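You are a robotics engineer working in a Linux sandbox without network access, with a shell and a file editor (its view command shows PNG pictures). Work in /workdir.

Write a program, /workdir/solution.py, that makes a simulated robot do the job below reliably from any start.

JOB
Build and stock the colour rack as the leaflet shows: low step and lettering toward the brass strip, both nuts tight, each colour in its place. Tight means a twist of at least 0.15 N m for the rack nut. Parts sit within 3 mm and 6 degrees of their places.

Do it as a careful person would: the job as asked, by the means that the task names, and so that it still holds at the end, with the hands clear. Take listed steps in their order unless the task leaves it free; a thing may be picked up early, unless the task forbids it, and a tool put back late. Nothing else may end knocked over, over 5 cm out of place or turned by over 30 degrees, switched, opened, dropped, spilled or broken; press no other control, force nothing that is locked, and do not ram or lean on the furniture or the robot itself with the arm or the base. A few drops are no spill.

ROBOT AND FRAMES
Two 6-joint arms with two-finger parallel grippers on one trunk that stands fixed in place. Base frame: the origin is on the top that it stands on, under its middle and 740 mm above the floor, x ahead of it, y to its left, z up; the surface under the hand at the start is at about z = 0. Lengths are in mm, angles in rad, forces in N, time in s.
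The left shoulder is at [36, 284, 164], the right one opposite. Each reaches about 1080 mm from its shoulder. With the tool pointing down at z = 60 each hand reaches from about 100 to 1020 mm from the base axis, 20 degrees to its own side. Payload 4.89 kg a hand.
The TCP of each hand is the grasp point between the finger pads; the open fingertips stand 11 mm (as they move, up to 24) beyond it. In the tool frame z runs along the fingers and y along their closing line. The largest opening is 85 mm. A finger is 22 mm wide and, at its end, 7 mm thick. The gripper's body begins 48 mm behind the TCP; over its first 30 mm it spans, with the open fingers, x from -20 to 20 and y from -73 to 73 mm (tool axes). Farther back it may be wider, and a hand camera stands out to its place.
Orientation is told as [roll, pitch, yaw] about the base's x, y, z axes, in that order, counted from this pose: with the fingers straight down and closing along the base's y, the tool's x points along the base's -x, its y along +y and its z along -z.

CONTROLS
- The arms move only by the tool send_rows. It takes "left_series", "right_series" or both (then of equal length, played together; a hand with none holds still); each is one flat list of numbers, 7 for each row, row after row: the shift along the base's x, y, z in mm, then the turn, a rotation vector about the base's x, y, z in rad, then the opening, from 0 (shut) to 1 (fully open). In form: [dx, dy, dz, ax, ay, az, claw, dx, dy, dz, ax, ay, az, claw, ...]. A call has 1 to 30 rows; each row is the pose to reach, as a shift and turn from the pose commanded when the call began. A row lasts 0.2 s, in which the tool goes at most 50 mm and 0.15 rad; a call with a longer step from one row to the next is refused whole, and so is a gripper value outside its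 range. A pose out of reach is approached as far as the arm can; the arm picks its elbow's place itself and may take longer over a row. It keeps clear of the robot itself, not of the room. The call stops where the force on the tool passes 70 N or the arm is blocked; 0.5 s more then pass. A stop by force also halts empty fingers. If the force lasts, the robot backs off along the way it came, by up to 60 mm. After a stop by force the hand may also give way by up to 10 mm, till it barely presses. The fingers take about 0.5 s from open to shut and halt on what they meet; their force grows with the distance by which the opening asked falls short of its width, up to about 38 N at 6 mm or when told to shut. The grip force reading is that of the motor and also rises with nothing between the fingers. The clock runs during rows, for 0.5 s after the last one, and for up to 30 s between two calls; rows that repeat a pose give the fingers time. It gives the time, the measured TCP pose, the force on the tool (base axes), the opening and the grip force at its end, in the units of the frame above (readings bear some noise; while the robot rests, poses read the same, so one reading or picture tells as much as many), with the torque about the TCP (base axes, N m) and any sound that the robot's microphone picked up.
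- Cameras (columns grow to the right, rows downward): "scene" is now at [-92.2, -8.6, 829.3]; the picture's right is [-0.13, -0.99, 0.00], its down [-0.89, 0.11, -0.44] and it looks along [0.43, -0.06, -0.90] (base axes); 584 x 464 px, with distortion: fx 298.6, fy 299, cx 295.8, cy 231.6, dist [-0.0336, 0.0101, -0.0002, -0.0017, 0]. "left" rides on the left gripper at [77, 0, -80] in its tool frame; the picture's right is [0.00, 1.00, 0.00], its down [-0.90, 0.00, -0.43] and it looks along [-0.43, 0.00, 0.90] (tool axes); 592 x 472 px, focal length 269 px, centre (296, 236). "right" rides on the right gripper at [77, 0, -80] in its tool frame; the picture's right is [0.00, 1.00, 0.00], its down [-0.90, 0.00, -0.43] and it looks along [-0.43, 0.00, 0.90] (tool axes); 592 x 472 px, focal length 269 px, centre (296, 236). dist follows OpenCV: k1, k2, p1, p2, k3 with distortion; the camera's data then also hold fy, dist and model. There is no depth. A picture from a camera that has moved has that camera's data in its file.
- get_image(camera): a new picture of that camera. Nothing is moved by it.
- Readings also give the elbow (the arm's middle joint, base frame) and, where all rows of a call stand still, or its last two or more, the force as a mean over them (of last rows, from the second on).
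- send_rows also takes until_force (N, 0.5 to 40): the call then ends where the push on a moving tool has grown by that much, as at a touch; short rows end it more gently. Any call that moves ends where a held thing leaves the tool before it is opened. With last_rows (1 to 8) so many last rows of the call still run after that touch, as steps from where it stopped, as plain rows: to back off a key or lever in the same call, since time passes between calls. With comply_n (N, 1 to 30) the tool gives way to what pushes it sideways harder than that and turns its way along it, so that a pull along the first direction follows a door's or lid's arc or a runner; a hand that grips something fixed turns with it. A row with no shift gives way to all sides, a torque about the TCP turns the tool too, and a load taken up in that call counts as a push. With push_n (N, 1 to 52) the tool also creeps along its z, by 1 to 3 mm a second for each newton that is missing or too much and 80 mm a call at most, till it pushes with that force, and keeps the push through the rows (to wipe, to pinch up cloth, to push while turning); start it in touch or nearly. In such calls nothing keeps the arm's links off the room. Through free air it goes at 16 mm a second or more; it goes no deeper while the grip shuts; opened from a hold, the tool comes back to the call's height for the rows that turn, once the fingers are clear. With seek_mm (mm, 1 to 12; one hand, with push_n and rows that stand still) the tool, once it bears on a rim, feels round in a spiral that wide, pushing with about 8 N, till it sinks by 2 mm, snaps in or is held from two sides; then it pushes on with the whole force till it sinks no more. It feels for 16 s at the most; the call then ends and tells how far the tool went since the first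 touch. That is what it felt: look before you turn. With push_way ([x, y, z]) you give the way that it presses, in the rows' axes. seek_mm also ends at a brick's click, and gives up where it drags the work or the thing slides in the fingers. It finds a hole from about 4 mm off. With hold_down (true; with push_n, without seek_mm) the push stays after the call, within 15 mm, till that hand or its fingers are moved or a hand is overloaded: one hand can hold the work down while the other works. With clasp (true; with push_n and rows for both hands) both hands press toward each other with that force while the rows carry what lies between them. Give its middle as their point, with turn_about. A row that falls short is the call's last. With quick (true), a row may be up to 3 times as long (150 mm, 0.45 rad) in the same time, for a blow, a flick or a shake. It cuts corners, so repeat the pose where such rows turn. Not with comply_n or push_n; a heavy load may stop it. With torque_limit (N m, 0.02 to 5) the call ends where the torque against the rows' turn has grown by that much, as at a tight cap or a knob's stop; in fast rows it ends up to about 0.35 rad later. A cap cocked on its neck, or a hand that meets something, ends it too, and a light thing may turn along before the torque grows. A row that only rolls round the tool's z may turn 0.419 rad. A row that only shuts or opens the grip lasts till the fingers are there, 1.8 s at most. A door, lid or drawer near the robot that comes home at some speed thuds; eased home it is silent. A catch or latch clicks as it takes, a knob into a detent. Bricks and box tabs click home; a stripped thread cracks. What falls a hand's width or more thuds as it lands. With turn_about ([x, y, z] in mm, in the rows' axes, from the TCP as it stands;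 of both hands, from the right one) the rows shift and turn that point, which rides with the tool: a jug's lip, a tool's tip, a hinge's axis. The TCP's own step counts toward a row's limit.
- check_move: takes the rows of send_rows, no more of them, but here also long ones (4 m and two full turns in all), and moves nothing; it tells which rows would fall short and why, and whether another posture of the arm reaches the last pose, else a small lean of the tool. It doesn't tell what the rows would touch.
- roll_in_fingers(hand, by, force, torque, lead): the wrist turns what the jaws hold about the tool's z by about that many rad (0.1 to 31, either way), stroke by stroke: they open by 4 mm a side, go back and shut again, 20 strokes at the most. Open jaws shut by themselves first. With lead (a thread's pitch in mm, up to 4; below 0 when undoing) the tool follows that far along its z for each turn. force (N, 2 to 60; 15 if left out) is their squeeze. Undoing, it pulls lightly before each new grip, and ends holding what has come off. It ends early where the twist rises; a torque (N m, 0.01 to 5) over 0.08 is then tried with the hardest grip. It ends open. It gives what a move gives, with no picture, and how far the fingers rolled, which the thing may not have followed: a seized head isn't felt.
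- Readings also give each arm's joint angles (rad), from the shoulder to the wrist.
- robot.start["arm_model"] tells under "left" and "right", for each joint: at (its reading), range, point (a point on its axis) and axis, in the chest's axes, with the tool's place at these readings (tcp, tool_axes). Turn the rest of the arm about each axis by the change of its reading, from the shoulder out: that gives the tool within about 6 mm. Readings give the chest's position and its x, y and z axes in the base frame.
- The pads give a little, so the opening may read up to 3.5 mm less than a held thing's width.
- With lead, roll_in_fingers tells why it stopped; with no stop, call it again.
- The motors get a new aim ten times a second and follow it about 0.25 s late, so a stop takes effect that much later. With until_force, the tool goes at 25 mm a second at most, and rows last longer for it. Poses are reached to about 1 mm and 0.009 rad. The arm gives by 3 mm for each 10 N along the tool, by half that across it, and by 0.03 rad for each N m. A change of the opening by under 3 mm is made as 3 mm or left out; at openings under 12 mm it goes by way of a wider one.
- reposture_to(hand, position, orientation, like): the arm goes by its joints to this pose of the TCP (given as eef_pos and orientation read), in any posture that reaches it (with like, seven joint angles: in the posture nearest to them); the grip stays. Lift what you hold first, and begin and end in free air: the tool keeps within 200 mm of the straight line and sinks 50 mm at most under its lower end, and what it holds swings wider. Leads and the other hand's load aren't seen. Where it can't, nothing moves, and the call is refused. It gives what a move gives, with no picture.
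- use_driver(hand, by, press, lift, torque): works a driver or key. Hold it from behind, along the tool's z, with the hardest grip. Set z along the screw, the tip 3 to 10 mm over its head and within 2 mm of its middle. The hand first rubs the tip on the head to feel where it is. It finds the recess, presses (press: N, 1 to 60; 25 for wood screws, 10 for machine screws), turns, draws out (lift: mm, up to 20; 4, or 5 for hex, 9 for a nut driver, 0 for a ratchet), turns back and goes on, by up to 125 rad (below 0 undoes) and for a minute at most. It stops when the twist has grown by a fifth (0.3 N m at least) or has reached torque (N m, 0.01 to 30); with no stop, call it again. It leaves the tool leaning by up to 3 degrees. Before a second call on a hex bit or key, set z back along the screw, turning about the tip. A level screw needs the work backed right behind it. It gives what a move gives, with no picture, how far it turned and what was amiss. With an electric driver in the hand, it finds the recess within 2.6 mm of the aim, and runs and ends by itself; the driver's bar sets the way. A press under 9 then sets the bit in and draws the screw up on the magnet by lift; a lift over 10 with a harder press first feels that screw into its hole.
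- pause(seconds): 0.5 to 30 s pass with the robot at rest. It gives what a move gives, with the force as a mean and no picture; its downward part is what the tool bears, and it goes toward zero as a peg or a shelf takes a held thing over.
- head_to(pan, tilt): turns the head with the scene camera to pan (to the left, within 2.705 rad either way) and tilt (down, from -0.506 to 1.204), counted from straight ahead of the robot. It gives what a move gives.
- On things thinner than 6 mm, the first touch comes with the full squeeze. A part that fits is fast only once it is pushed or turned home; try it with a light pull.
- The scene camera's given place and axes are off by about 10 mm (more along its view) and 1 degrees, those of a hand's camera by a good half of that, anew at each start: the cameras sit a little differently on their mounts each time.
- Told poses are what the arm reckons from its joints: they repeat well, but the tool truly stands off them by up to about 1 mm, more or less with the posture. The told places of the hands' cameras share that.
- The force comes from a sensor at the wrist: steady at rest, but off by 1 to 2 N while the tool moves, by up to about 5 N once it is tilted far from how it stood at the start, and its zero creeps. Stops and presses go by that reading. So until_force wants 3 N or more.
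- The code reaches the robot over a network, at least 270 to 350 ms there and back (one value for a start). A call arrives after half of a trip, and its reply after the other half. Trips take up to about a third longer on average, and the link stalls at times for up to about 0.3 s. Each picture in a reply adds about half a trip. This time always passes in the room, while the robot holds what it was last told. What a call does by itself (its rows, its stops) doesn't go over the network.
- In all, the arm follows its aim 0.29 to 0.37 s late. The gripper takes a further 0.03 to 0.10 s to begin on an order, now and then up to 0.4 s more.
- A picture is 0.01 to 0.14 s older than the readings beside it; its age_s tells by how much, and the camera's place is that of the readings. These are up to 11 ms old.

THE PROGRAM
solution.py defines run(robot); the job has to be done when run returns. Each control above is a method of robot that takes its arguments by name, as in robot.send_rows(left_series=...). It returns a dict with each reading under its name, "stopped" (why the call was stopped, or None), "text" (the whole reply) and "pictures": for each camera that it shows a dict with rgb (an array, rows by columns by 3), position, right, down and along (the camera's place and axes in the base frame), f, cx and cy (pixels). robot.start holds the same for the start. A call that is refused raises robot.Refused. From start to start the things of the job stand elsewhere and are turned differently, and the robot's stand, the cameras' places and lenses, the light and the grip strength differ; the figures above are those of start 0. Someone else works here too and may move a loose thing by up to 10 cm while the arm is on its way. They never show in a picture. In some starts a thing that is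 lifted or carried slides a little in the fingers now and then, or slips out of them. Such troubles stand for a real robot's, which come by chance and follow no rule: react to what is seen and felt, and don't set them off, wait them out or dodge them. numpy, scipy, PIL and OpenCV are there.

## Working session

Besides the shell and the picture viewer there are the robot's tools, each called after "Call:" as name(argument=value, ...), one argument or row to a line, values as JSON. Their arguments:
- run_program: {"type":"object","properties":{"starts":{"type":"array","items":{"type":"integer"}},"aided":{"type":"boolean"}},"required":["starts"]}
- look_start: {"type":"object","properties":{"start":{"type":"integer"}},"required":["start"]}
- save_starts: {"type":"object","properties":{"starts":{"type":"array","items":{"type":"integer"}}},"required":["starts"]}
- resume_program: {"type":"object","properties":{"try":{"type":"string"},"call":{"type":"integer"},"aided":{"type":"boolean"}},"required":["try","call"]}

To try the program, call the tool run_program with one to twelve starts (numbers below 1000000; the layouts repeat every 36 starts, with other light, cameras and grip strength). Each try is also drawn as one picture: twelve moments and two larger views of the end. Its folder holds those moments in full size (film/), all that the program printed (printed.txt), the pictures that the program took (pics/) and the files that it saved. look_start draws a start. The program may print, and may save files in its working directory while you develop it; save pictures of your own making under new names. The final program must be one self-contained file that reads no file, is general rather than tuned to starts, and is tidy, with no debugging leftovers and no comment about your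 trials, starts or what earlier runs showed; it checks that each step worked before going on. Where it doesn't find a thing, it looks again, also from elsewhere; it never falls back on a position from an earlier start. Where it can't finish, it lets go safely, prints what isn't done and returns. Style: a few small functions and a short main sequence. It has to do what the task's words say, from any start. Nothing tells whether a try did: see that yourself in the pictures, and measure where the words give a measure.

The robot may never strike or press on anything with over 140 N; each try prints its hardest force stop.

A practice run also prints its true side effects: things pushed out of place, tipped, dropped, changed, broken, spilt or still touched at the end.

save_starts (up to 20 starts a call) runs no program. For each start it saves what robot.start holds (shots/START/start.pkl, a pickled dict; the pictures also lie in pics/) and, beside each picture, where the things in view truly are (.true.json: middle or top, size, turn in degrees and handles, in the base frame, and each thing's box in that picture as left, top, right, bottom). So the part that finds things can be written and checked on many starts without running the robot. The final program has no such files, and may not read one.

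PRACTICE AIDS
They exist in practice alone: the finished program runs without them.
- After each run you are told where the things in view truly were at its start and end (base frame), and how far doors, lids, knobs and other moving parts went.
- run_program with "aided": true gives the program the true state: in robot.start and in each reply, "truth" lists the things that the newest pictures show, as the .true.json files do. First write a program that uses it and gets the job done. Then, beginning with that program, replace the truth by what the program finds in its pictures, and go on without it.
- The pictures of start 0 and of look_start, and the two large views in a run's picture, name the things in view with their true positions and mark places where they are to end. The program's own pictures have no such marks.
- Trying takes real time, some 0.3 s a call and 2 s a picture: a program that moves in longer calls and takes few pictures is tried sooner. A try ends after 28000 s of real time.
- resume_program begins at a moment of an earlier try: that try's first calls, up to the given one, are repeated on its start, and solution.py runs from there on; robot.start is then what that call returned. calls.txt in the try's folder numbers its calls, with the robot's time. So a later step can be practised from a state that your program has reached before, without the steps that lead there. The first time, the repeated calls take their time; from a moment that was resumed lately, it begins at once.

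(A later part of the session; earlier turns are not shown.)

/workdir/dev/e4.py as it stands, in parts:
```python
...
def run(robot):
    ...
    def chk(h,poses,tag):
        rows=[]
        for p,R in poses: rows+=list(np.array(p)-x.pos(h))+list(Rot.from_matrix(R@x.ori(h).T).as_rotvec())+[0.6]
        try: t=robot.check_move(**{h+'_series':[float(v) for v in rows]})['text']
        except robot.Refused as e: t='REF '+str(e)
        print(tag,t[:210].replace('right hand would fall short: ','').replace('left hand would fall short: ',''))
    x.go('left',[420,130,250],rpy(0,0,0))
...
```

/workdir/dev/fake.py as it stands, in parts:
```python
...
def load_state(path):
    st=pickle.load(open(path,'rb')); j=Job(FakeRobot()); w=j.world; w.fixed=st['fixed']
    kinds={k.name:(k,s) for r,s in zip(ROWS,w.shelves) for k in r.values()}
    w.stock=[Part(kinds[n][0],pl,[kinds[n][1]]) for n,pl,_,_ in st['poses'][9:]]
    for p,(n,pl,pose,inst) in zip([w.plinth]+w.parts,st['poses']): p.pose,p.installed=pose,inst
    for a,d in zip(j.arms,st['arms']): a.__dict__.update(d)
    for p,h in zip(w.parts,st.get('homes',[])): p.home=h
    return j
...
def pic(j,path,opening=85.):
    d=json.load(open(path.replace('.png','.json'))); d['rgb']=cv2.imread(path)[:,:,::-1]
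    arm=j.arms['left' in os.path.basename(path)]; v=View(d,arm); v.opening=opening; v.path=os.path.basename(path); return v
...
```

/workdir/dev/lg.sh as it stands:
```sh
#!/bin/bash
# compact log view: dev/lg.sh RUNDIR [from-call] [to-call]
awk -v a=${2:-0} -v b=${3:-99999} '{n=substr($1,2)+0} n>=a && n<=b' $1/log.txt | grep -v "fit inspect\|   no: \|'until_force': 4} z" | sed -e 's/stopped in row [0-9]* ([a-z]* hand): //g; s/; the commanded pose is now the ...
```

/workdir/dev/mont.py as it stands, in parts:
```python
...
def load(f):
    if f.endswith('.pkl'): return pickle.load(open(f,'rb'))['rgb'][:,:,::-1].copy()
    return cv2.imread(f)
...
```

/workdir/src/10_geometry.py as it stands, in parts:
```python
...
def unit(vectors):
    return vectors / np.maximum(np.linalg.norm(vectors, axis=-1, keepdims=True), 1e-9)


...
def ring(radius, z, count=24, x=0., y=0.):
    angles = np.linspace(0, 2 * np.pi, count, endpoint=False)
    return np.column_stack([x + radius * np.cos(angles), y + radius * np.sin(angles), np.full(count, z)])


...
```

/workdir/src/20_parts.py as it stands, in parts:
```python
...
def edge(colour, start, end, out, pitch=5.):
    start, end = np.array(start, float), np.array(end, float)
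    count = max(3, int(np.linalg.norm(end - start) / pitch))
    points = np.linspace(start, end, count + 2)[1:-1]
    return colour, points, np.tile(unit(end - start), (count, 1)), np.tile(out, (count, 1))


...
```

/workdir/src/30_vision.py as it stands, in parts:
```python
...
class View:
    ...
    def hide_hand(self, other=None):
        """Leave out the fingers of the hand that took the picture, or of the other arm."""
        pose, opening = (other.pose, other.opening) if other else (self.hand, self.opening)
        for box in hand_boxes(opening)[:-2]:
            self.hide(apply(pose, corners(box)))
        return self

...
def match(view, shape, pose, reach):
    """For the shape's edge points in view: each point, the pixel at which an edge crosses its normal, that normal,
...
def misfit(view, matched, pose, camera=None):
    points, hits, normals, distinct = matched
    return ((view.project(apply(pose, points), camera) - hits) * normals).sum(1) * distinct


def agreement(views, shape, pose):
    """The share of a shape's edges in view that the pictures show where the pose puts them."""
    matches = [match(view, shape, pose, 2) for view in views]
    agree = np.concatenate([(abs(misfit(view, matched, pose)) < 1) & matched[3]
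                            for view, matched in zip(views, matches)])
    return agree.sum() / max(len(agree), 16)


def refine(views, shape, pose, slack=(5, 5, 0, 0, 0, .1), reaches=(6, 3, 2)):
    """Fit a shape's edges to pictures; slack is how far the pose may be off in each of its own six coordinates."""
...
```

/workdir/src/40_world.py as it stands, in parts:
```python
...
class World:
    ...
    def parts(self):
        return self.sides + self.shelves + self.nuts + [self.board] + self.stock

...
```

```bash
cd /workdir; for s in 0 4 7; do echo "--- $s"; W=150 dev/lg.sh runs/025_start$s | grep "fit measure.*\(jar\|pot\|bottle\)\|lower: short" | tail -n +9 | awk '{printf "%s ", $0; if ($0 ~ /lower/) print ""}' | sed 's/fit measure //g; s/\[[0-9]* [0-9]*s\] //g; s/ F \[.*//' | cut -c1-200; done; ls runs/025_start7/f05[5-7]*; ls runs/025_start0/*measure_jar*
```

```text
--- 0
red bottle left agree 0.90 [-0.61 0.03 -0. ] [-0. 0. -0.] lower: short -0.6
orange bottle left agree 1.00 [-0.37 0.06 -0. ] [0. 0. 0.] lower: short -0.5
green bottle right agree 0.86 [-0.66 -0.16 -0. ] [ 0. 0. -0.] lower: short -0.6
blue bottle right agree 0.88 [ 0.47 -0.07 0. ] [-0. 0. 0.] lower: short -0.8
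black jar left agree 0.57 [ 0.27 -0.09 0.07] [ 0. 0. -0.] black jar right agree 0.58 [ 1.14 -0. -0.85] [ 0. -26. -0.] lower: short -1.6
beige jar right agree 0.63 [ 0.06 -0.04 0.01] [-0. 0. -0.] lower: short 0.0
purple jar left agree 1.00 [ 0.03 -0.1 0.02] [-0. 0. -0.] lower: short 3.2
yellow jar right agree 0.68 [0.12 0. 0.03] [-0. 0. -0.] lower: short -0.2
gold pot right agree 0.48 [-0.56 0. 0. ] [0. 0. 0.] gold pot left agree 0.94 [ 0.75 0. -2.18] [ 0. -15. 0.] lower: short -2.0
pink pot left agree 0.52 [-0.18 0.02 0. ] [ 0. 0. -0.] pink pot right agree 1.00 [ 0.78 0. -1.83] [ 0. -8. -0.] lower: short 2.9
silver pot right agree 0.59 [ 0.76 -0.04 0. ] [0. 0. 0.] silver pot left agree 1.00 [ 1.8 0. -1.75] [ 0. -0. 0.] lower: short -1.8
teal pot right agree 0.58 [-0.65 -0. -0.17] [-0. 0. -0.] teal pot left agree 0.72 [ 0.96 0. -2.38] [ 0. 22. 0.] lower: short 3.4
--- 4
red bottle right agree 0.98 [-0.53 0.08 0. ] [ 0. 0. -0.] lower: short 0.1
orange bottle right agree 0.96 [0.03 0.13 0. ] [-0. 0. 0.] lower: short -0.6
green bottle right agree 1.00 [-0.67 -0. 0. ] [0. 0. 0.] lower: short -0.5
blue bottle right agree 0.90 [-0.44 0.11 -0. ] [0. 0. 0.] lower: short -0.3
black jar right agree 0.53 [-0.47 -0.08 0. ] [ 0. 0. -0.] black jar left agree 0.68 [ 1.49 0. -0.96] [ 0. -26. -0.] lower: short -1.4
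beige jar right agree 0.68 [ 0.25 -0.1 0. ] [-0. 0. -0.] lower: short -0.6
purple jar right agree 1.00 [-0.02 -0.05 0. ] [-0. 0. -0.] lower: short -1.1
yellow jar right agree 0.76 [0.71 0.05 0. ] [ 0. 0. -0.] lower: short -0.9
gold pot right agree 0.47 [-0.57 0.01 -0. ] [ 0. 0. -0.] gold pot left agree 1.00 [ 0.96 -0. -2.05] [ 0. -17. -0.] lower: short 3.1
pink pot left agree 0.39 [-0.6 -0.07 0. ] [-0. 0. 0.] pink pot right agree 1.00 [ 0.54 0. -1.78] [ -0. -10. 0.] lower: short 2.5
silver pot left agree 0.55 [ 0.28 0.01 -0. ] [-0. 0. 0.] silver pot right agree 1.00 [ 1.26 -0. -1.83] [-0. 4. -0.] lower: short 1.9
teal pot left agree 0.55 [-0.01 -0.01 -0. ] [0. 0. 0.] teal pot right agree 1.00 [ 1.07 0. -1.99] [ 0. -1. 0.] lower: short 1.2
--- 7
lower: short 12.2
lower: short 10.7
lower: short 2.3
lower: short 19.3
lower: short 13.5
red bottle right agree 0.94 [-0.84 -0.14 -0. ] [0. 0. 0.] lower: short -0.5
orange bottle right agree 0.98 [-0.52 -0.05 -0. ] [0. 0. 0.] lower: short -1.1
green bottle right agree 0.96 [-0.59 -0.2 0. ] [-0. 0. 0.] lower: short -0.8
blue bottle right agree 0.96 [-0.39 -0.09 0. ] [0. 0. 0.] lower: short -0.4
black jar right agree 0.45 [-2.1 -0.05 -0. ] [-0. 0. -0.] black jar left agree 0.50 [-8.42 -0. 4.22] [-0. 62. -0.] lower: short 8.6
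black jar right agree 0.30 [-0.11 0.03 -0.01] [0. 0. 0.] black jar left agree 0.38 [-10.04 0. 6.84] [ 0. 54. 0.] 
runs/025_start7/f0553_fit_rack_plinth.jpg
runs/025_start7/f0553_measure_jar.jpg
runs/025_start7/f0553_measure_shelf.jpg
runs/025_start7/f0560_measure_jar.jpg
runs/025_start7/f0568_fit_rack_plinth.jpg
runs/025_start7/f0568_measure_jar.jpg
runs/025_start7/f0568_measure_shelf.jpg
runs/025_start7/f0575_measure_jar.jpg
runs/025_start0/f0555_measure_jar.jpg
runs/025_start0/f0562_measure_jar.jpg
runs/025_start0/f0621_measure_jar.jpg
runs/025_start0/f0647_measure_jar.jpg
runs/025_start0/f0765_measure_jar.jpg
```

```bash
cd /workdir; ls runs/025_start4/*measure_pot*; python3 - <<'E'
import cv2,glob,numpy as np
fs=['runs/025_start7/f0553_measure_jar.jpg','runs/025_start7/f0560_measure_jar.jpg','runs/025_start0/f0555_measure_jar.jpg','runs/025_start0/f0562_measure_jar.jpg']+sorted(glob.glob('runs/025_start4/*measure_pot*'))
ims=[]
for f in fs:
    im=cv2.imread(f); m=((im[...,1]>200)&(im[...,0]<70)&(im[...,2]<70))|((im[...,2]>220)&(im[...,0]<40)&(im[...,1]<40))
    ys,xs=np.nonzero(m); cy,cx=int(np.median(ys)),int(np.median(xs)); r=int(max(np.percentile(abs(xs-cx),90)*1.7,60))
    c=cv2.getRectSubPix(im,(2*r,2*r),(cx,cy)); ims.append(cv2.resize(c,(330,330)))
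cv2.imwrite('tmp/m.png',np.vstack([np.hstack(ims[i:i+4]) for i in (0,4,8)]))
E
```

```text
runs/025_start4/f0513_measure_pot.jpg
runs/025_start4/f0520_measure_pot.jpg
runs/025_start4/f0547_measure_pot.jpg
runs/025_start4/f0554_measure_pot.jpg
runs/025_start4/f0575_measure_pot.jpg
runs/025_start4/f0582_measure_pot.jpg
runs/025_start4/f0603_measure_pot.jpg
runs/025_start4/f0610_measure_pot.jpg
numpy/_core/fromnumeric.py:3860: RuntimeWarning: Mean of empty slice.
  return _methods._mean(a, axis=axis, dtype=dtype,
numpy/_core/_methods.py:144: RuntimeWarning: invalid value encountered in scalar divide
  ret = ret.dtype.type(ret / rcount)
Traceback (most recent call last):
  File "<stdin>", line 6, in <module>
ValueError: cannot convert float NaN to integer
```

View /workdir/tmp/m.png

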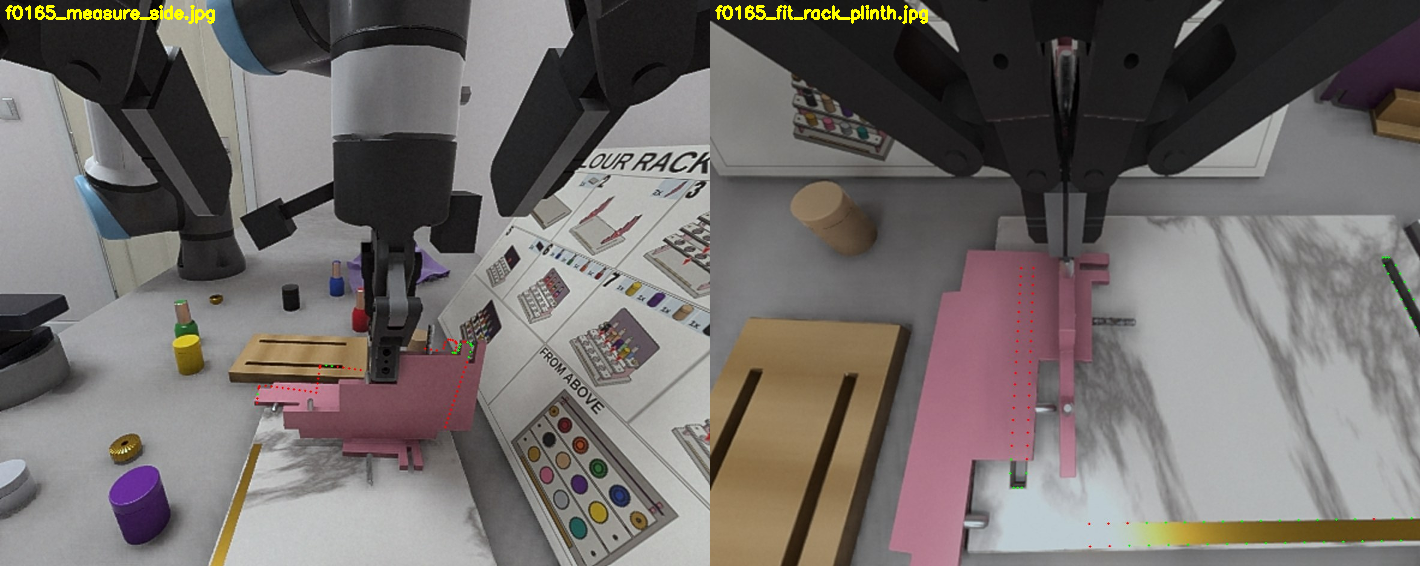

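```bash
cd /workdir; cat > dev/crop.py <<'E'
"""crop trace overlays round their dots: crop.py files... -> tmp/m.png"""
import cv2,sys,numpy as np
ims=[]
for f in sys.argv[1:]:
    im=cv2.imread(f); b,g,r=[im[...,k].astype(int) for k in range(3)]
    s=cv2.medianBlur(im,9).astype(int); d=im.astype(int)-s
    m=((d[...,1]-(d[...,0]+d[...,2])/2>55)|(d[...,2]-(d[...,0]+d[...,1])/2>55))
    ys,xs=np.nonzero(m)
    if len(xs)<3: ys,xs=np.array([400,600]),np.array([500,700])
    cy,cx=int(np.median(ys)),int(np.median(xs)); r=int(max(np.percentile(abs(xs-cx),80)*1.9,np.percentile(abs(ys-cy),80)*1.9,60))
    c=cv2.resize(cv2.getRectSubPix(im,(2*r,2*r),(cx,cy)),(330,330)); cv2.putText(c,f.split('start')[-1][:24],(2,12),0,.4,(0,255,255)); ims.append(c)
while len(ims)%4: ims.append(np.zeros((330,330,3),np.uint8))
cv2.imwrite('tmp/m.png',np.vstack([np.hstack(ims[i:i+4]) for i in range(0,len(ims),4)]))
E
rm tmp/m.png; python3 dev/crop.py runs/025_start7/f0553_measure_jar.jpg runs/025_start7/f0560_measure_jar.jpg runs/025_start0/f0555_measure_jar.jpg runs/025_start0/f0562_measure_jar.jpg runs/025_start4/*measure_pot*
```

```text
(no output)
```

View /workdir/tmp/m.png

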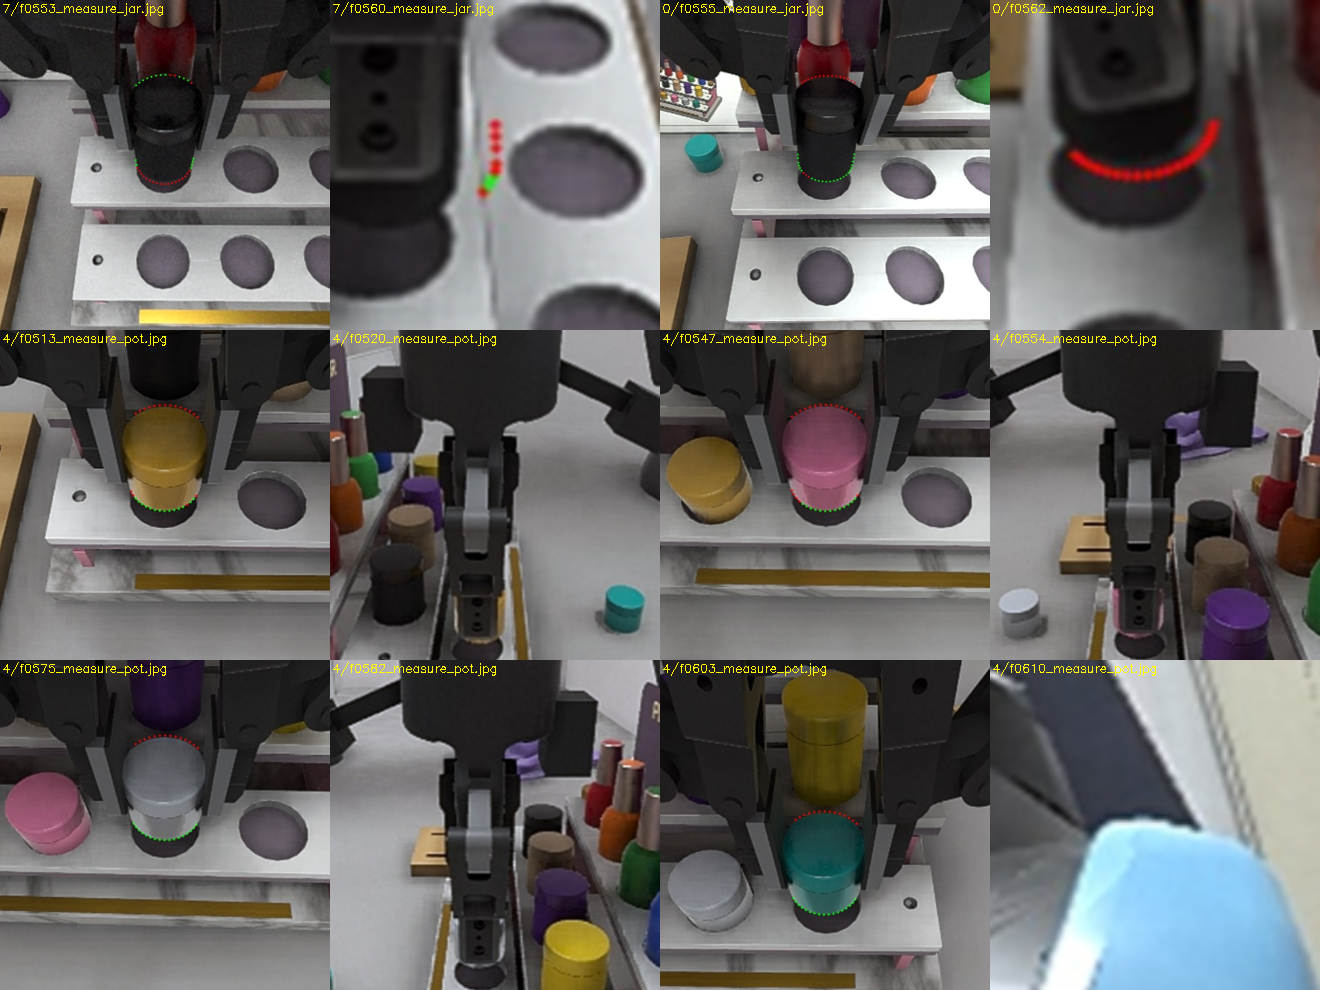

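```bash
cd /workdir; ls runs/025_start4/pics | sed -n '100,112p'; grep "fit_loose.*\(pot\|jar\)" runs/025_start4/log.txt | cut -c1-90 | awk 'NR%3==0'; cat dev/fake.py; python3 - <<'E'
import pickle
t=pickle.load(open('runs/025_start4/truth0513.pkl','rb'))
for x in t: print({k:v for k,v in x.items() if k!='box'})
E
```

```text
259_right.png
265_right.json
265_right.png
268_right.json
268_right.png
279_right.json
279_right.png
283_right.json
283_right.png
285_right.json
285_right.png
289_right.json
289_right.png
[415 1071s]    fit fit_loose black jar right agree 0.81 [0.35 0.01 0.  ] [0. 0. 0.]
[444 1129s]    fit fit_loose beige jar right agree 0.80 [ 0.3  -0.09  0.  ] [0. 0. 0.]
[465 1164s]    fit fit_loose purple jar right agree 0.68 [ 0.29 -0.19  0.  ] [0. 0. 0.]
[486 1200s]    fit fit_loose yellow jar right agree 0.76 [0.13 0.02 0.  ] [0. 0. 0.]
[507 1235s]    fit fit_loose gold pot right agree 0.57 [0.06 0.06 0.  ] [0. 0. 0.]
[541 1336s]    fit fit_loose pink pot left agree 0.62 [0.3 0.1 0. ] [0. 0. 0.]
[569 1385s]    fit fit_loose silver pot left agree 0.77 [0.25 0.15 0.  ] [0. 0. 0.]
[597 1432s]    fit fit_loose teal pot left agree 0.56 [ 0.12 -0.15  0.  ] [0. 0. 0.]
exec(open('/workdir/dev/off.py').read())
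class FakeRobot:
    class Refused(Exception): pass
    def __init__(s): s.start=pickle.load(open('/workdir/shots/3/start.pkl','rb'))
    def check_move(s,**k): return {'text':'every row is in reach'}
def load_state(path):
    st=pickle.load(open(path,'rb')); j=Job(FakeRobot()); w=j.world; w.fixed=st['fixed']
    kinds={k.name:(k,s) for r,s in zip(ROWS,w.shelves) for k in r.values()}
    w.stock=[Part(kinds[n][0],pl,[kinds[n][1]]) for n,pl,_,_ in st['poses'][9:]]
    for p,(n,pl,pose,inst) in zip([w.plinth]+w.parts,st['poses']): p.pose,p.installed=pose,inst
    for a,d in zip(j.arms,st['arms']): a.__dict__.update(d)
    for p,h in zip(w.parts,st.get('homes',[])): p.home=h
    return j
import json
def pic(j,path,opening=85.):
    d=json.load(open(path.replace('.png','.json'))); d['rgb']=cv2.imread(path)[:,:,::-1]
    arm=j.arms['left' in os.path.basename(path)]; v=View(d,arm); v.opening=opening; v.path=os.path.basename(path); return v
def survey_views(j,run):
    n=pickle.load(open(run+'/state00.pkl','rb'))['n']
    k=sum('get_image' in l and int(l.split()[0])<=n for l in open(run+'/calls.txt'))
    P=sorted((p for p in glob.glob(run+'/pics/*.png') if '/000_' not in p),key=lambda p:int(os.path.basename(p).split('_')[0]))[:k]
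    return [pic(j,p).hide_hand() for p in P]
{'name': 'marble plinth', 'centre': [417.0, -168.0, 9.0], 'size': [270.0, 180.0, 18.0], 'yaw': -94.0, 'tilt': 0, 'foot_top_z': [0.0, 18.0]}
{'name': 'stepped side', 'centre': [412.0, -282.0, 64.0], 'size': [6.0, 160.0, 111.0], 'yaw': -94.0, 'tilt': 0, 'foot_top_z': [8.0, 119.0]}
{'name': 'stepped side', 'centre': [427.0, -54.0, 64.0], 'size': [6.0, 160.0, 111.0], 'yaw': -94.0, 'tilt': 0, 'foot_top_z': [8.0, 119.0]}
{'name': 'rack shelf', 'centre': [363.0, -164.0, 44.0], 'size': [252.0, 44.0, 11.0], 'yaw': 86.0, 'tilt': 0, 'foot_top_z': [38.0, 49.0]}
{'name': 'rack shelf', 'centre': [457.0, -170.0, 99.0], 'size': [252.0, 44.0, 11.0], 'yaw': 86.0, 'tilt': 0, 'foot_top_z': [94.0, 105.0]}
{'name': 'rack shelf', 'centre': [410.0, -167.0, 72.0], 'size': [252.0, 44.0, 11.0], 'yaw': 86.0, 'tilt': 0, 'foot_top_z': [66.0, 77.0]}
{'name': 'back board', 'centre': [490.0, -172.0, 139.0], 'size': [252.0, 4.0, 128.0], 'yaw': -94.0, 'tilt': 0, 'foot_top_z': [75.0, 203.0]}
{'name': 'gold glitter pot', 'centre': [367.0, -90.0, 77.0], 'size': [30.0, 30.0, 26.0], 'yaw': 35.0, 'tilt': 0, 'foot_top_z': [63.0, 90.0]}
{'name': 'pink glitter pot', 'centre': [121.0, -220.0, 13.0], 'size': [30.0, 30.0, 26.0], 'yaw': 70.0, 'tilt': 0, 'foot_top_z': [0.0, 26.0]}
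{'name': 'silver glitter pot', 'centre': [276.0, -65.0, 13.0], 'size': [30.0, 30.0, 26.0], 'yaw': 35.0, 'tilt': 0, 'foot_top_z': [0.0, 26.0]}
{'name': 'teal glitter pot', 'centre': [247.0, -165.0, 13.0], 'size': [30.0, 30.0, 26.0], 'yaw': -54.0, 'tilt': 0, 'foot_top_z': [0.0, 26.0]}
{'name': 'black powder jar', 'centre': [414.0, -91.0, 92.0], 'size': [30.0, 30.0, 42.0], 'yaw': 137.0, 'tilt': 0, 'foot_top_z': [71.0, 113.0]}
{'name': 'beige powder jar', 'centre': [411.0, -142.0, 92.0], 'size': [30.0, 30.0, 42.0], 'yaw': 160.0, 'tilt': 0, 'foot_top_z': [71.0, 113.0]}
{'name': 'purple powder jar', 'centre': [407.0, -192.0, 92.0], 'size': [30.0, 30.0, 42.0], 'yaw': 39.0, 'tilt': 0, 'foot_top_z': [71.0, 113.0]}
{'name': 'yellow powder jar', 'centre': [404.0, -242.0, 92.0], 'size': [30.0, 30.0, 42.0], 'yaw': -70.0, 'tilt': 0, 'foot_top_z': [71.0, 113.0]}
{'name': 'red lacquer bottle', 'centre': [461.0, -94.0, 133.0], 'size': [30.0, 30.0, 68.0], 'yaw': 146.0, 'tilt': 0, 'foot_top_z': [99.0, 167.0]}
```

```bash
cd /workdir; cat dev/off.py; cat > dev/calls.py <<'E'
def picof(run,call):
    """path of the picture taken at a call number"""
    L=[l.split() for l in open(run+'/calls.txt')]; L=[int(l[0]) for l in L if l and l[0].isdigit() and 'get_image' in l]
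    P=sorted((p for p in glob.glob(run+'/pics/*.png') if '/000_' not in p),key=lambda p:int(os.path.basename(p).split('_')[0]))
    return P[L.index(call)]
E
cat dev/calls.py >> dev/fake.py; rm dev/calls.py
python3 - <<'E'
exec(open('dev/fake.py').read())
run='runs/025_start4'; j=load_state(run+'/state12.pkl')
ims=[]
for c in (415,444,465,486,507,541,569,597):
    p=picof(run,c); im=cv2.imread(p)[::-1,::-1]; print(p)
    ims.append(cv2.resize(im[135:265,246:346],None,fx=3.3,fy=3.3,interpolation=cv2.INTER_CUBIC))
cv2.imwrite('tmp/m.png',np.vstack([np.hstack(ims[:4]),np.hstack(ims[4:])]))
E
```

```text
import sys,glob,pickle,time,os
sys.path.insert(0,'/workdir/dev')
for _f in sorted(glob.glob('/workdir/src/*.py')): exec(compile(open(_f).read(),_f,'exec'))
from mont import mont
np.set_printoptions(precision=3,suppress=True,linewidth=160)
class FakeArm:
    def __init__(s,name='left'): s.name=name; s.opening=85; s.frame_error=np.eye(4); s.mount_error=np.eye(4); s.load=None
def LV(path,arm): return View(pickle.load(open(path,'rb')),arm)
def draw(view,items=(),scale=2,reach=2,crop=None):
    im=np.clip(view.rgb*140,0,255).astype(np.uint8)[:,:,::-1].copy()
    im[view.hidden>0]=im[view.hidden>0]//2+np.uint8([60,0,0])
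    im=cv2.resize(im,None,fx=scale,fy=scale,interpolation=cv2.INTER_CUBIC); allp=[]
    for shape,pose in items:
        m=match(view,shape,pose,reach); px=view.project(apply(pose,m[0])); e=misfit(view,m,pose); allp.append(px)
        for p,ok,er in zip(px,m[3],e):
            cv2.circle(im,tuple(np.round(((p+.5)*scale-.5)*16).astype(int)),20,(0,255,0) if ok and abs(er)<1 else (0,0,255),-1,cv2.LINE_AA,4)
    if crop is not None and allp and len(np.vstack(allp)):
        a=np.vstack(allp); lo=np.maximum(a.min(0)-crop,0)*scale; hi=(a.max(0)+crop)*scale
        im=im[int(lo[1]):int(hi[1]),int(lo[0]):int(hi[0])]
    return im[::-1,::-1].copy()
def ogrid(view,pose,a0,a1,b0,b1,res=.125,step=10,plane='xz',off=0):
    g=np.stack(np.meshgrid(np.arange(a0,a1,res),np.arange(b1,b0,-res)),-1)
    pts=np.insert(g,{'xz':1,'xy':2,'yz':0}[plane],off,axis=2)
    uv=np.float32(view.project(apply(pose,pts.reshape(-1,3))).reshape(g.shape))
    im=cv2.remap(np.clip(view.rgb*150,0,255).astype(np.uint8),uv[...,0],uv[...,1],cv2.INTER_CUBIC)[:,:,::-1].copy()
    for a in np.arange(np.ceil(a0/step)*step,a1,step):
        u=int(round((a-a0)/res)); cv2.putText(im,'%d'%a,(u-10,12),0,0.38,(0,255,255))
        for b in np.arange(np.ceil(b0/step)*step,b1,step):
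            v=int(round((b1-b)/res)); cv2.drawMarker(im,(u,v),(0,255,0),0,5); cv2.putText(im,'%d'%b,(0,v+4),0,0.38,(0,255,255))
    return im
def survey(path):
    S=pickle.load(open(path,'rb')); arms={n:FakeArm(n) for n in('right','left')}
    V={k:View(p,arms[k.split('_')[0]]) for k,p in S.items() if '_' in k}
    cp=path.replace('survey.pkl','cal2.pkl')
    if not os.path.exists(cp):
        P=spot_plinth(V['right_E'],frame(400,-100),(280,450),.5); C={}
        for n in arms:
            W=[v for k,v in V.items() if k.startswith(n+'_c')]
            Q=calibrate(arms[n],W,P); C[n]=(arms[n].mount_error,Q,[round(agreement([w],plinth_edges,Q),2) for w in W])
        pickle.dump(C,open(cp,'wb'))
    C=pickle.load(open(cp,'rb'))
    for n in arms: arms[n].mount_error=C[n][0]; arms[n].C=C[n]
    arms['left'].frame_error=C['right'][1]@inv(C['left'][1])
    for v in V.values(): v.hide_hand()
    T={}
    for k,t in S.get('truth',{}).items():
        for th in t: T.setdefault(th['name'],{})[tuple(th['centre'])]=th
    return V,C['right'][1],{k:list(v.values()) for k,v in T.items()}
SURVEYS=sorted(glob.glob('/workdir/runs/010_start*/survey.pkl'))
runs/025_start4/pics/464_right.png
runs/025_start4/pics/494_right.png
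runs/025_start4/pics/516_right.png
runs/025_start4/pics/537_right.png
runs/025_start4/pics/559_right.png
runs/025_start4/pics/594_left.png
runs/025_start4/pics/623_left.png
runs/025_start4/pics/651_left.png
```

View /workdir/tmp/m.png

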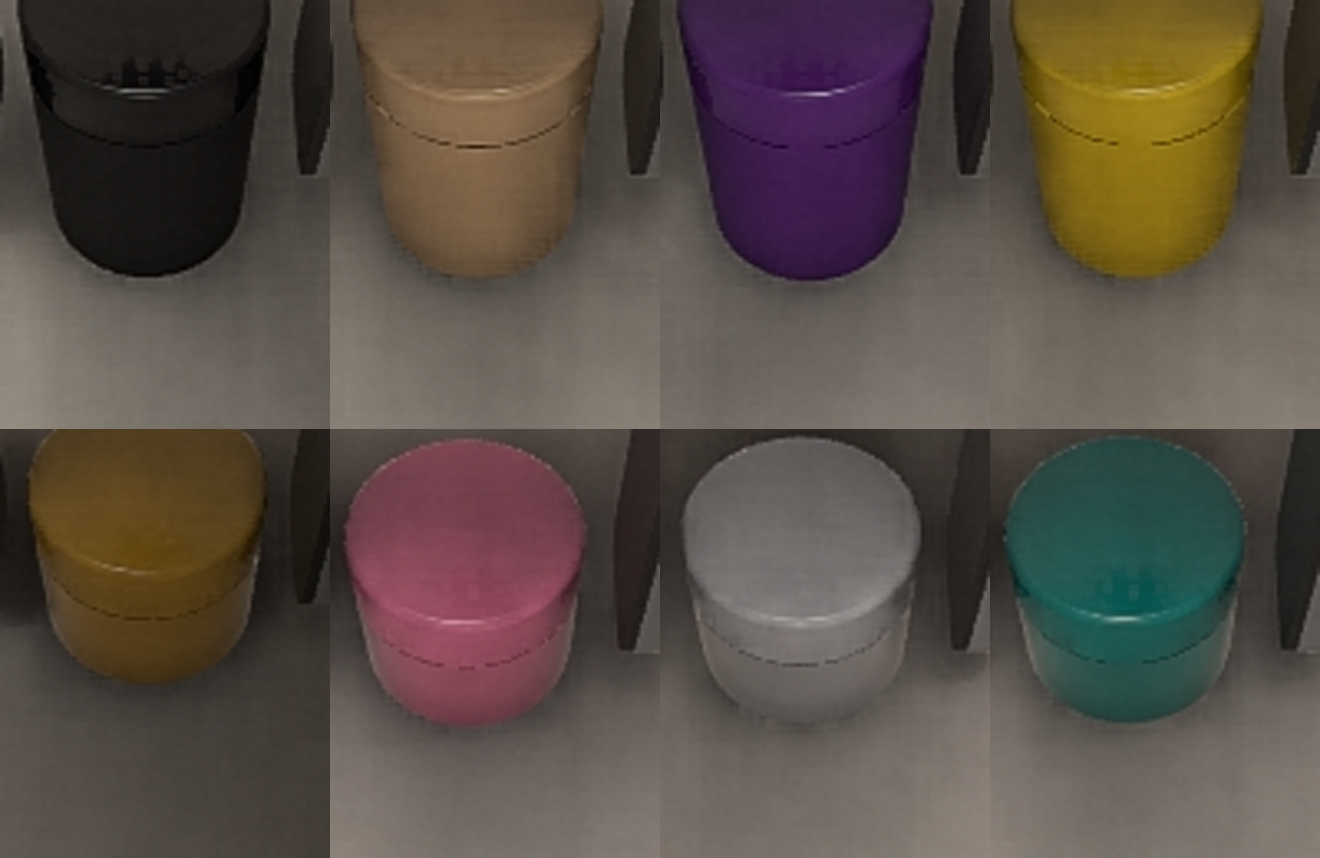

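```bash
cd /workdir; cat > tmp/rim.py <<'E'
exec(open('dev/fake.py').read())
import re
def rounded(colour, radius, height, eye, rt, rb):
    out = ring(1, 0, 48); facing = out @ eye > radius; along = np.cross((0,0,1), out); groups=[]
    for z, rho, shown, up in ((rb, rb, facing, -1), (height-rt, rt, ~facing, 1)):
        p = ring(radius-rho, z, 48); n = unit(np.cross(along, p-eye)); n *= np.sign(((out+(0,0,up))*n).sum(1))[:,None]
        groups.append((colour, (p+rho*n)[shown], along[shown], n[shown]))
    for way in (-1,1):
        angle = np.arctan2(eye[1], eye[0]) + way*np.arccos(radius/np.hypot(*eye[:2])); o=np.array([np.cos(angle),np.sin(angle),0])
        groups.append(edge(colour, radius*o+(0,0,rb), radius*o+(0,0,height-rt), o, 3.))
    return groups
for run in ('runs/025_start4','runs/025_start0'):
  L=open(run+'/log.txt').read().split('\n')
  for idx in range(8,20):
    j=load_state(run+'/state%02d.pkl'%idx); part=j.world.parts[idx]; col=part.kind.name.split()[0]
    if idx<12: continue
    calls=[int(re.match(r'\[(\d+)',l).group(1)) for l in L if 'fit_loose '+part.kind.name in l][:3]
    V=[pic(j,picof(run,c),41).hide_hand() for c in calls]
    H=part.kind.top; pose=refine(V,part.kind.shape,part.pose,(5,5,0,0,0,0))
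    res=[]
    for rho in (0,1,1.5,2,2.5):
        sh=lambda eye: rounded(col,15,H,eye,rho,rho)
        p=refine(V,sh,pose,(5,5,0,0,0,0),(3,2,2)); v=V[-1]
        e=[np.median(misfit(v,m,p)) for k in range(2) for m in [match(v,lambda eye:[sh(eye)[k]],p,3)]]
        res.append('%.1f: %.2f b%+.1f t%+.1f'%(rho,agreement(V,sh,p),*e))
    print(part.kind.name[:8].ljust(8),' | '.join(res))
E
python3 tmp/rim.py; python3 - <<'E'
import cv2,numpy as np
ims=[cv2.imread('/workdir/runs/025_start4/'+f) for f in ('f0520_measure_pot.jpg','f0554_measure_pot.jpg','f0610_measure_pot.jpg')]
cv2.imwrite('/workdir/tmp/m.png',np.hstack([cv2.resize(im[440:660,490:700],None,fx=2,fy=2) for im in ims]))
E
```

```text
black ja 0.0: 0.90 b+1.4 t+0.1 | 1.0: 0.98 b+0.3 t-0.4 | 1.5: 0.94 b+0.0 t-0.9 | 2.0: 0.89 b-0.2 t-1.5 | 2.5: 0.81 b-0.2 t-2.4
beige ja 0.0: 0.88 b+1.5 t+0.2 | 1.0: 1.00 b+0.2 t-0.3 | 1.5: 0.99 b-0.0 t-0.9 | 2.0: 0.91 b-0.2 t-1.5 | 2.5: 0.84 b-0.2 t-2.3
purple j 0.0: 0.72 b+0.3 t+1.7 | 1.0: 1.00 b+0.2 t+0.1 | 1.5: 1.00 b-0.1 t-0.4 | 2.0: 0.94 b-0.4 t-0.9 | 2.5: 0.85 b-0.8 t-1.3
yellow j 0.0: 0.74 b+0.3 t+1.8 | 1.0: 1.00 b+0.2 t+0.1 | 1.5: 1.00 b-0.1 t-0.3 | 2.0: 1.00 b-0.5 t-0.8 | 2.5: 0.87 b-1.0 t-1.1
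gold pot 0.0: 0.59 b+0.3 t+1.8 | 1.0: 0.85 b+0.4 t+0.2 | 1.5: 0.85 b-0.0 t-0.2 | 2.0: 0.86 b-0.5 t-0.7 | 2.5: 0.77 b-1.5 t-0.7
pink pot 0.0: 0.81 b+1.3 t+0.2 | 1.0: 0.94 b+0.2 t-0.2 | 1.5: 0.93 b-0.1 t-0.7 | 2.0: 0.87 b-0.6 t-1.1 | 2.5: 0.71 b-1.6 t-0.9
silver p 0.0: 0.80 b+0.7 t-0.0 | 1.0: 0.87 b+0.0 t-0.2 | 1.5: 0.87 b-0.4 t-0.6 | 2.0: 0.77 b-0.9 t-0.8 | 2.5: 0.65 b-1.4 t-0.9
teal pot 0.0: 0.57 b+0.4 t+1.3 | 1.0: 0.88 b+0.2 t-0.0 | 1.5: 0.88 b-0.0 t-0.5 | 2.0: 0.80 b-0.2 t-1.1 | 2.5: 0.77 b-0.5 t-1.7
black ja 0.0: 0.87 b+1.1 t+0.1 | 1.0: 0.99 b+0.4 t-0.7 | 1.5: 0.91 b+0.1 t-1.3 | 2.0: 0.87 b+0.0 t-1.9 | 2.5: 0.80 b-0.1 t-2.5
beige ja 0.0: 0.66 b+0.9 t+1.6 | 1.0: 0.95 b+0.9 t+0.2 | 1.5: 0.98 b+0.4 t-0.2 | 2.0: 0.98 b+0.1 t-0.6 | 2.5: 0.89 b-0.2 t-1.1
purple j 0.0: 0.87 b+0.7 t+0.3 | 1.0: 0.99 b+0.1 t-0.7 | 1.5: 0.92 b-0.1 t-1.3 | 2.0: 0.78 b-0.2 t-1.7 | 2.5: 0.77 b-0.3 t-2.3
yellow j 0.0: 0.67 b+0.7 t+1.7 | 1.0: 0.85 b+0.6 t+0.3 | 1.5: 0.98 b+0.3 t-0.2 | 2.0: 0.97 b+0.1 t-0.8 | 2.5: 0.90 b-0.1 t-1.3
gold pot 0.0: 0.56 b+0.3 t+2.0 | 1.0: 0.77 b+0.7 t+0.2 | 1.5: 0.79 b+0.1 t-0.1 | 2.0: 0.82 b-0.1 t-0.6 | 2.5: 0.73 b-0.2 t-1.2
pink pot 0.0: 0.70 b+1.3 t+0.3 | 1.0: 0.89 b+0.2 t+0.0 | 1.5: 0.92 b-0.2 t-0.4 | 2.0: 0.85 b-0.4 t-1.0 | 2.5: 0.70 b-0.5 t-1.6
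silver p 0.0: 0.77 b+1.1 t+0.2 | 1.0: 0.87 b+0.0 t+0.0 | 1.5: 0.86 b-0.4 t-0.2 | 2.0: 0.78 b-1.1 t-0.3 | 2.5: 0.70 b-1.8 t-0.4
teal pot 0.0: 0.55 b+0.6 t+1.7 | 1.0: 0.78 b+0.7 t+0.2 | 1.5: 0.88 b+0.3 t-0.3 | 2.0: 0.84 b+0.2 t-0.9 | 2.5: 0.76 b+0.1 t-1.5
```

View /workdir/tmp/m.png

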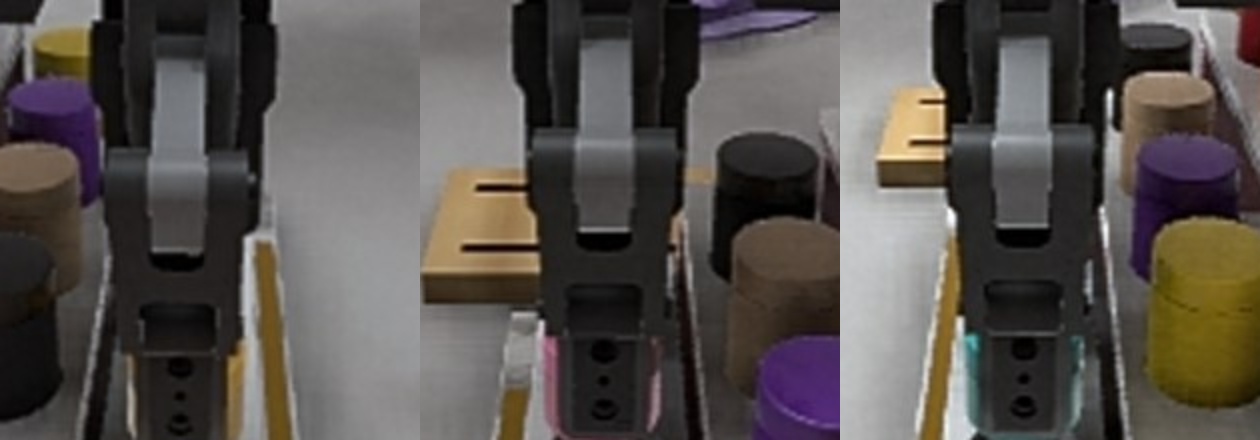

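```bash
cd /workdir
for a in "7 112 131" "7 150 166" "0 640 655"; do set -- $a; awk -v a=$2 -v b=$3 '{n=substr($1,2)+0} n>=a && n<=b' runs/025_start$1/log.txt | grep -v "no:" | sed -e 's/stopped in row [0-9]* ([a-z]* hand): //g; s/; the commanded pose is now the measured one//g; s/  */ /g; s/{.push_n.*-1\]}/SEEK/' | cut -c1-210; echo; done; python3 - <<'E'
import pickle,glob
for f in sorted(glob.glob('runs/025_start0/truth06[3-5]*.pkl')):
    print(f[-8:],[(x['centre'],x['tilt']) for x in pickle.load(open(f,'rb')) if 'purple' in x['name']])
E
```

```text
[115 220s] fit fit_rack plinth left agree 0.93 [-0.17 0.1 0.12] [ 0. 0. -0.]
[122 238s] fit measure side right agree 0.92 [-0.45 0. -0.62] [-0. 3. 0.]
[124 242s] send_rows {'until_force': 4} z 90.8 F [-0.1, 0.0, -0.5] open 6.0 the force on the tool changed by as much as was asked; the c {} 
[124 242s] lower: short 7.4 F [-0.1, 0.0, -0.5]
[125 249s] send_rows SEEK z 83.2 F [1.5, 0.4, 0.0] open 6.0 it sank and bears again, or is held from two sides {'the left tool went since the first touch': [-1.4, -0.7, 0.1]} the left tool went since the first 
[131 258s] fit fit_rack plinth left agree 0.93 [-0.08 -0.2 -0.5 ] [0. 0. 0.]
[131 258s] fit inspect side left agree 0.87 [-0.34 -0.67 0.03] [-2. 2. -3.]
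[131 258s] fit inspect side left agree 0.89 [ 0.09 0.06 -0. ] [0. 0. 0.]
[131 258s] fit inspect side left agree 0.87 [0.08 0.09 0. ] [0. 0. 1.]
[131 258s] seated [-0.26 -0.58 0. 0. 0. -0.18]
[131 258s] ==== part 2 shelf

[159 301s] send_rows {'until_force': 4} z 70.9 F [0.0, 0.1, -1.4] open 44.0 the force on the tool changed by as much as was asked; the {} 
[159 301s] lower: short 9.9 F [0.0, 0.1, -1.4]
[160 319s] send_rows SEEK z 61.7 F [0.7, 0.9, 6.7] open 44.0 {'the left tool went since the first touch': [-0.8, 0.3, -0.4]} the left tool went since the first touch: [-0.8, 0.3, -0.4]
[161 320s] off course left [ 0. -0.1 2. ] F [0.9, 2.3, 11.6] bias [-0.9 -0.62 0.31]
[163 324s] off course left [-1.3 0.2 -2.6] F [0.5, 0.0, -0.6] bias [-0.9 -0.62 0.31]
[166 329s] fit fit_rack plinth left agree 0.89 [ 0.37 -0.01 -0.12] [0. 0. 0.]
[166 329s] fit inspect shelf left agree 1.00 [-0.88 1.24 0.46] [-1. 1. -4.]
[166 329s] fit inspect side left agree 0.86 [ 0.05 -0.12 -0. ] [0. 0. 5.]
[166 329s] fit inspect side left agree 0.84 [-0.07 0.01 -0. ] [ 0. 0. -1.]
[166 329s] fit inspect shelf left agree 1.00 [-0. -0.1 0. ] [0. 0. 0.]
[166 329s] seated [-1.07 1.03 0. 0. 0. -0.75]
[166 329s] ==== part 3 shelf

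[640 1440s] fit fit_loose purple jar left agree 0.99 [ 0.37 -0.17 0. ] [0. 0. 0.]
[641 1443s] picked, opening 29.7 F [0.3, 1.6, 0.0]
[647 1454s] fit fit_rack plinth left agree 0.95 [-0.02 0.1 -0. ] [0. 0. 2.]
[647 1454s] fit measure shelf left agree 0.97 [-0.07 0.11 0. ] [ 0. 0. -0.]
[647 1454s] fit measure purple jar left agree 1.00 [ 0.03 -0.1 0.02] [-0. 0. -0.]
[649 1459s] send_rows {'until_force': 4} z 119.2 F [1.0, -0.2, -0.3] open 29.7 the force on the tool changed by as much as was asked; the c {} 
[649 1459s] lower: short 3.2 F [1.0, -0.2, -0.3]
[650 1468s] send_rows SEEK z 115.5 F [-0.9, -0.8, 1.8] open 29.7 it sank and bears again, or is held from two sides {'the left tool went since the first touch': [4.8, 0.3, 0.3]} the left tool went since the fir
[654 1473s] fit fit_rack plinth left agree 0.85 [-0.16 0.38 0.59] [0. 0. 1.]
[654 1473s] fit inspect purple jar left agree 0.92 [1.39 0.84 0. ] [0. 0. 0.]
[654 1473s] seated [0.46 0.4 0. 0. 0. 0. ]
[654 1473s] ==== part 15 yellow jar

0635.pkl [([76.0, 57.0, 21.0], 0)]
0637.pkl [([76.0, 57.0, 21.0], 0)]
0640.pkl [([76.0, 57.0, 21.0], 0)]
0647.pkl [([365.0, -30.0, 112.0], 1)]
0654.pkl [([370.0, -29.0, 92.0], 0)]
```

```bash
cd /workdir; awk '{n=substr($1,2)+0} n>=454 && n<=556' runs/025_start2/log.txt | sed -e 's/  */ /g; s/hand would fall short: //; s/the arm would meet//' | cut -c1-330 | awk '{k=$3 $4 $NF; if ($3=="no:") {c++; if (c%5==1) print substr($0,1,130)} else {c=0; print}}'; ls runs/025_start2/film
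```

```text
[454 1139s] fit fit_rack plinth right agree 0.99 [ 0.09 -0.09 -0.5 ] [ 0. 0. -2.]
[454 1139s] fit inspect back board right agree 0.89 [0.16 0. 1.05] [-16. -1. -6.]
[454 1139s] fit inspect side right agree 0.72 [ 0.26 -0.15 0. ] [0. 0. 2.]
[454 1139s] fit inspect side right agree 0.81 [0.18 0.09 0. ] [ 0. 0. -1.]
[454 1139s] fit inspect shelf right agree 0.99 [ 0.14 -0.02 0. ] [0. 0. 1.]
[454 1139s] fit inspect shelf right agree 0.98 [-0.1 -0.02 0. ] [0. 0. 2.]
[454 1139s] fit inspect shelf right agree 1.00 [-0.12 0.35 0. ] [0. 0. 3.]
[454 1139s] fit inspect back board right agree 0.56 [-0.17 1.62 0. ] [0. 0. 1.]
[454 1139s] seated [ 0.01 1.51 0. 0. 0. -0.24]
[454 1139s] ==== part 8 red bottle
[455 1139s] no: right row 6, 7, 8 (row 6:  the other arm; short by 29.0 mm and 0.017 
[460 1139s] no: right row 6, 7, 8 (row 6:  the other arm; short by 24.0 mm and 0.035 
[465 1139s] no: right row 6, 7, 8 (row 6:  the other arm; short by 24.0 mm and 0.035 
[470 1139s] no: right row 7, 8 (row 7:  the other arm; short by 108.0 mm and 0.0 rad;
[475 1139s] no: right row 6, 7, 8 (row 6:  the other arm; short by 34.0 mm and 0.035 
[480 1139s] no: right row 5, 6, 7 (row 5:  the other arm; short by 9.0 mm and 0.017 r
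[485 1139s] no: right row 6, 7, 8 (row 6:  the other arm; short by 34.0 mm and 0.035 
[490 1139s] no: right row 6, 7, 8 (row 6:  the other arm; short by 34.0 mm and 0.035 
[496 1163s] plan right hand [165.85 357.49 68.28 0. -0.65 2.36] w 17.5 x -11 turn 0.00
[497 1163s] fit fit_loose red bottle right agree 1.00 [-1.6 0.51 0. ] [0. 0. 0.]
[499 1165s] fit fit_loose red bottle right agree 1.00 [0.45 0.2 0. ] [0. 0. 0.]
[501 1169s] send_rows {'until_force': 6} z 89.4 F [0.5, -0.4, 1.4] open 28.4 {'right hand out of reach, approached as far as the arm can': "row 3 (row 3:  the robot's body; short by 4.0 mm and 0.0 rad)"} 
[501 1169s] !! pick the right hand did not arrive: out of reach
[509 1181s] find red bottle True [158.76 364.32 0. 0. 0. 0. ]
[510 1181s] no: right row 1, 2, 3, 5, 6, 7, 8 (row 1:  the other arm; short by 11.0 m
[515 1181s] no: right row 5, 6, 7, 8 (row 5:  the other arm; short by 17.0 mm and 0.2
[520 1181s] no: right row 5, 6, 7, 8 (row 5:  the other arm; short by 17.0 mm and 0.2
[525 1181s] no: right row 1, 2, 3, 8, 9 (row 1:  the other arm; short by 8.0 mm and 0
[530 1181s] no: right row 3, 4, 5, 6, 7, 8 (row 3:  the other arm; short by 18.0 mm a
[535 1181s] no: right row 1, 2, 3, 4, 5, 6, 7, 8, 9, 10 (row 1:  the other arm; short
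[540 1181s] no: right row 3, 4, 5, 6, 7, 8 (row 3:  the other arm; short by 18.0 mm a
[545 1181s] no: right row 2, 3, 4, 5, 6, 7, 8 (row 2:  the other arm; short by 4.0 mm
[550 1181s] no: right row 1, 2 (row 1:  the other arm; short by 25.0 mm and 0.0 rad; 
[554 1181s] !! travel the right hand has no free way
00_0s.png
01_39s.png
02_82s.png
03_123s.png
04_188s.png
05_261s.png
06_328s.png
07_460s.png
08_743s.png
09_963s.png
10_1128s.png
11_1287s.png
```

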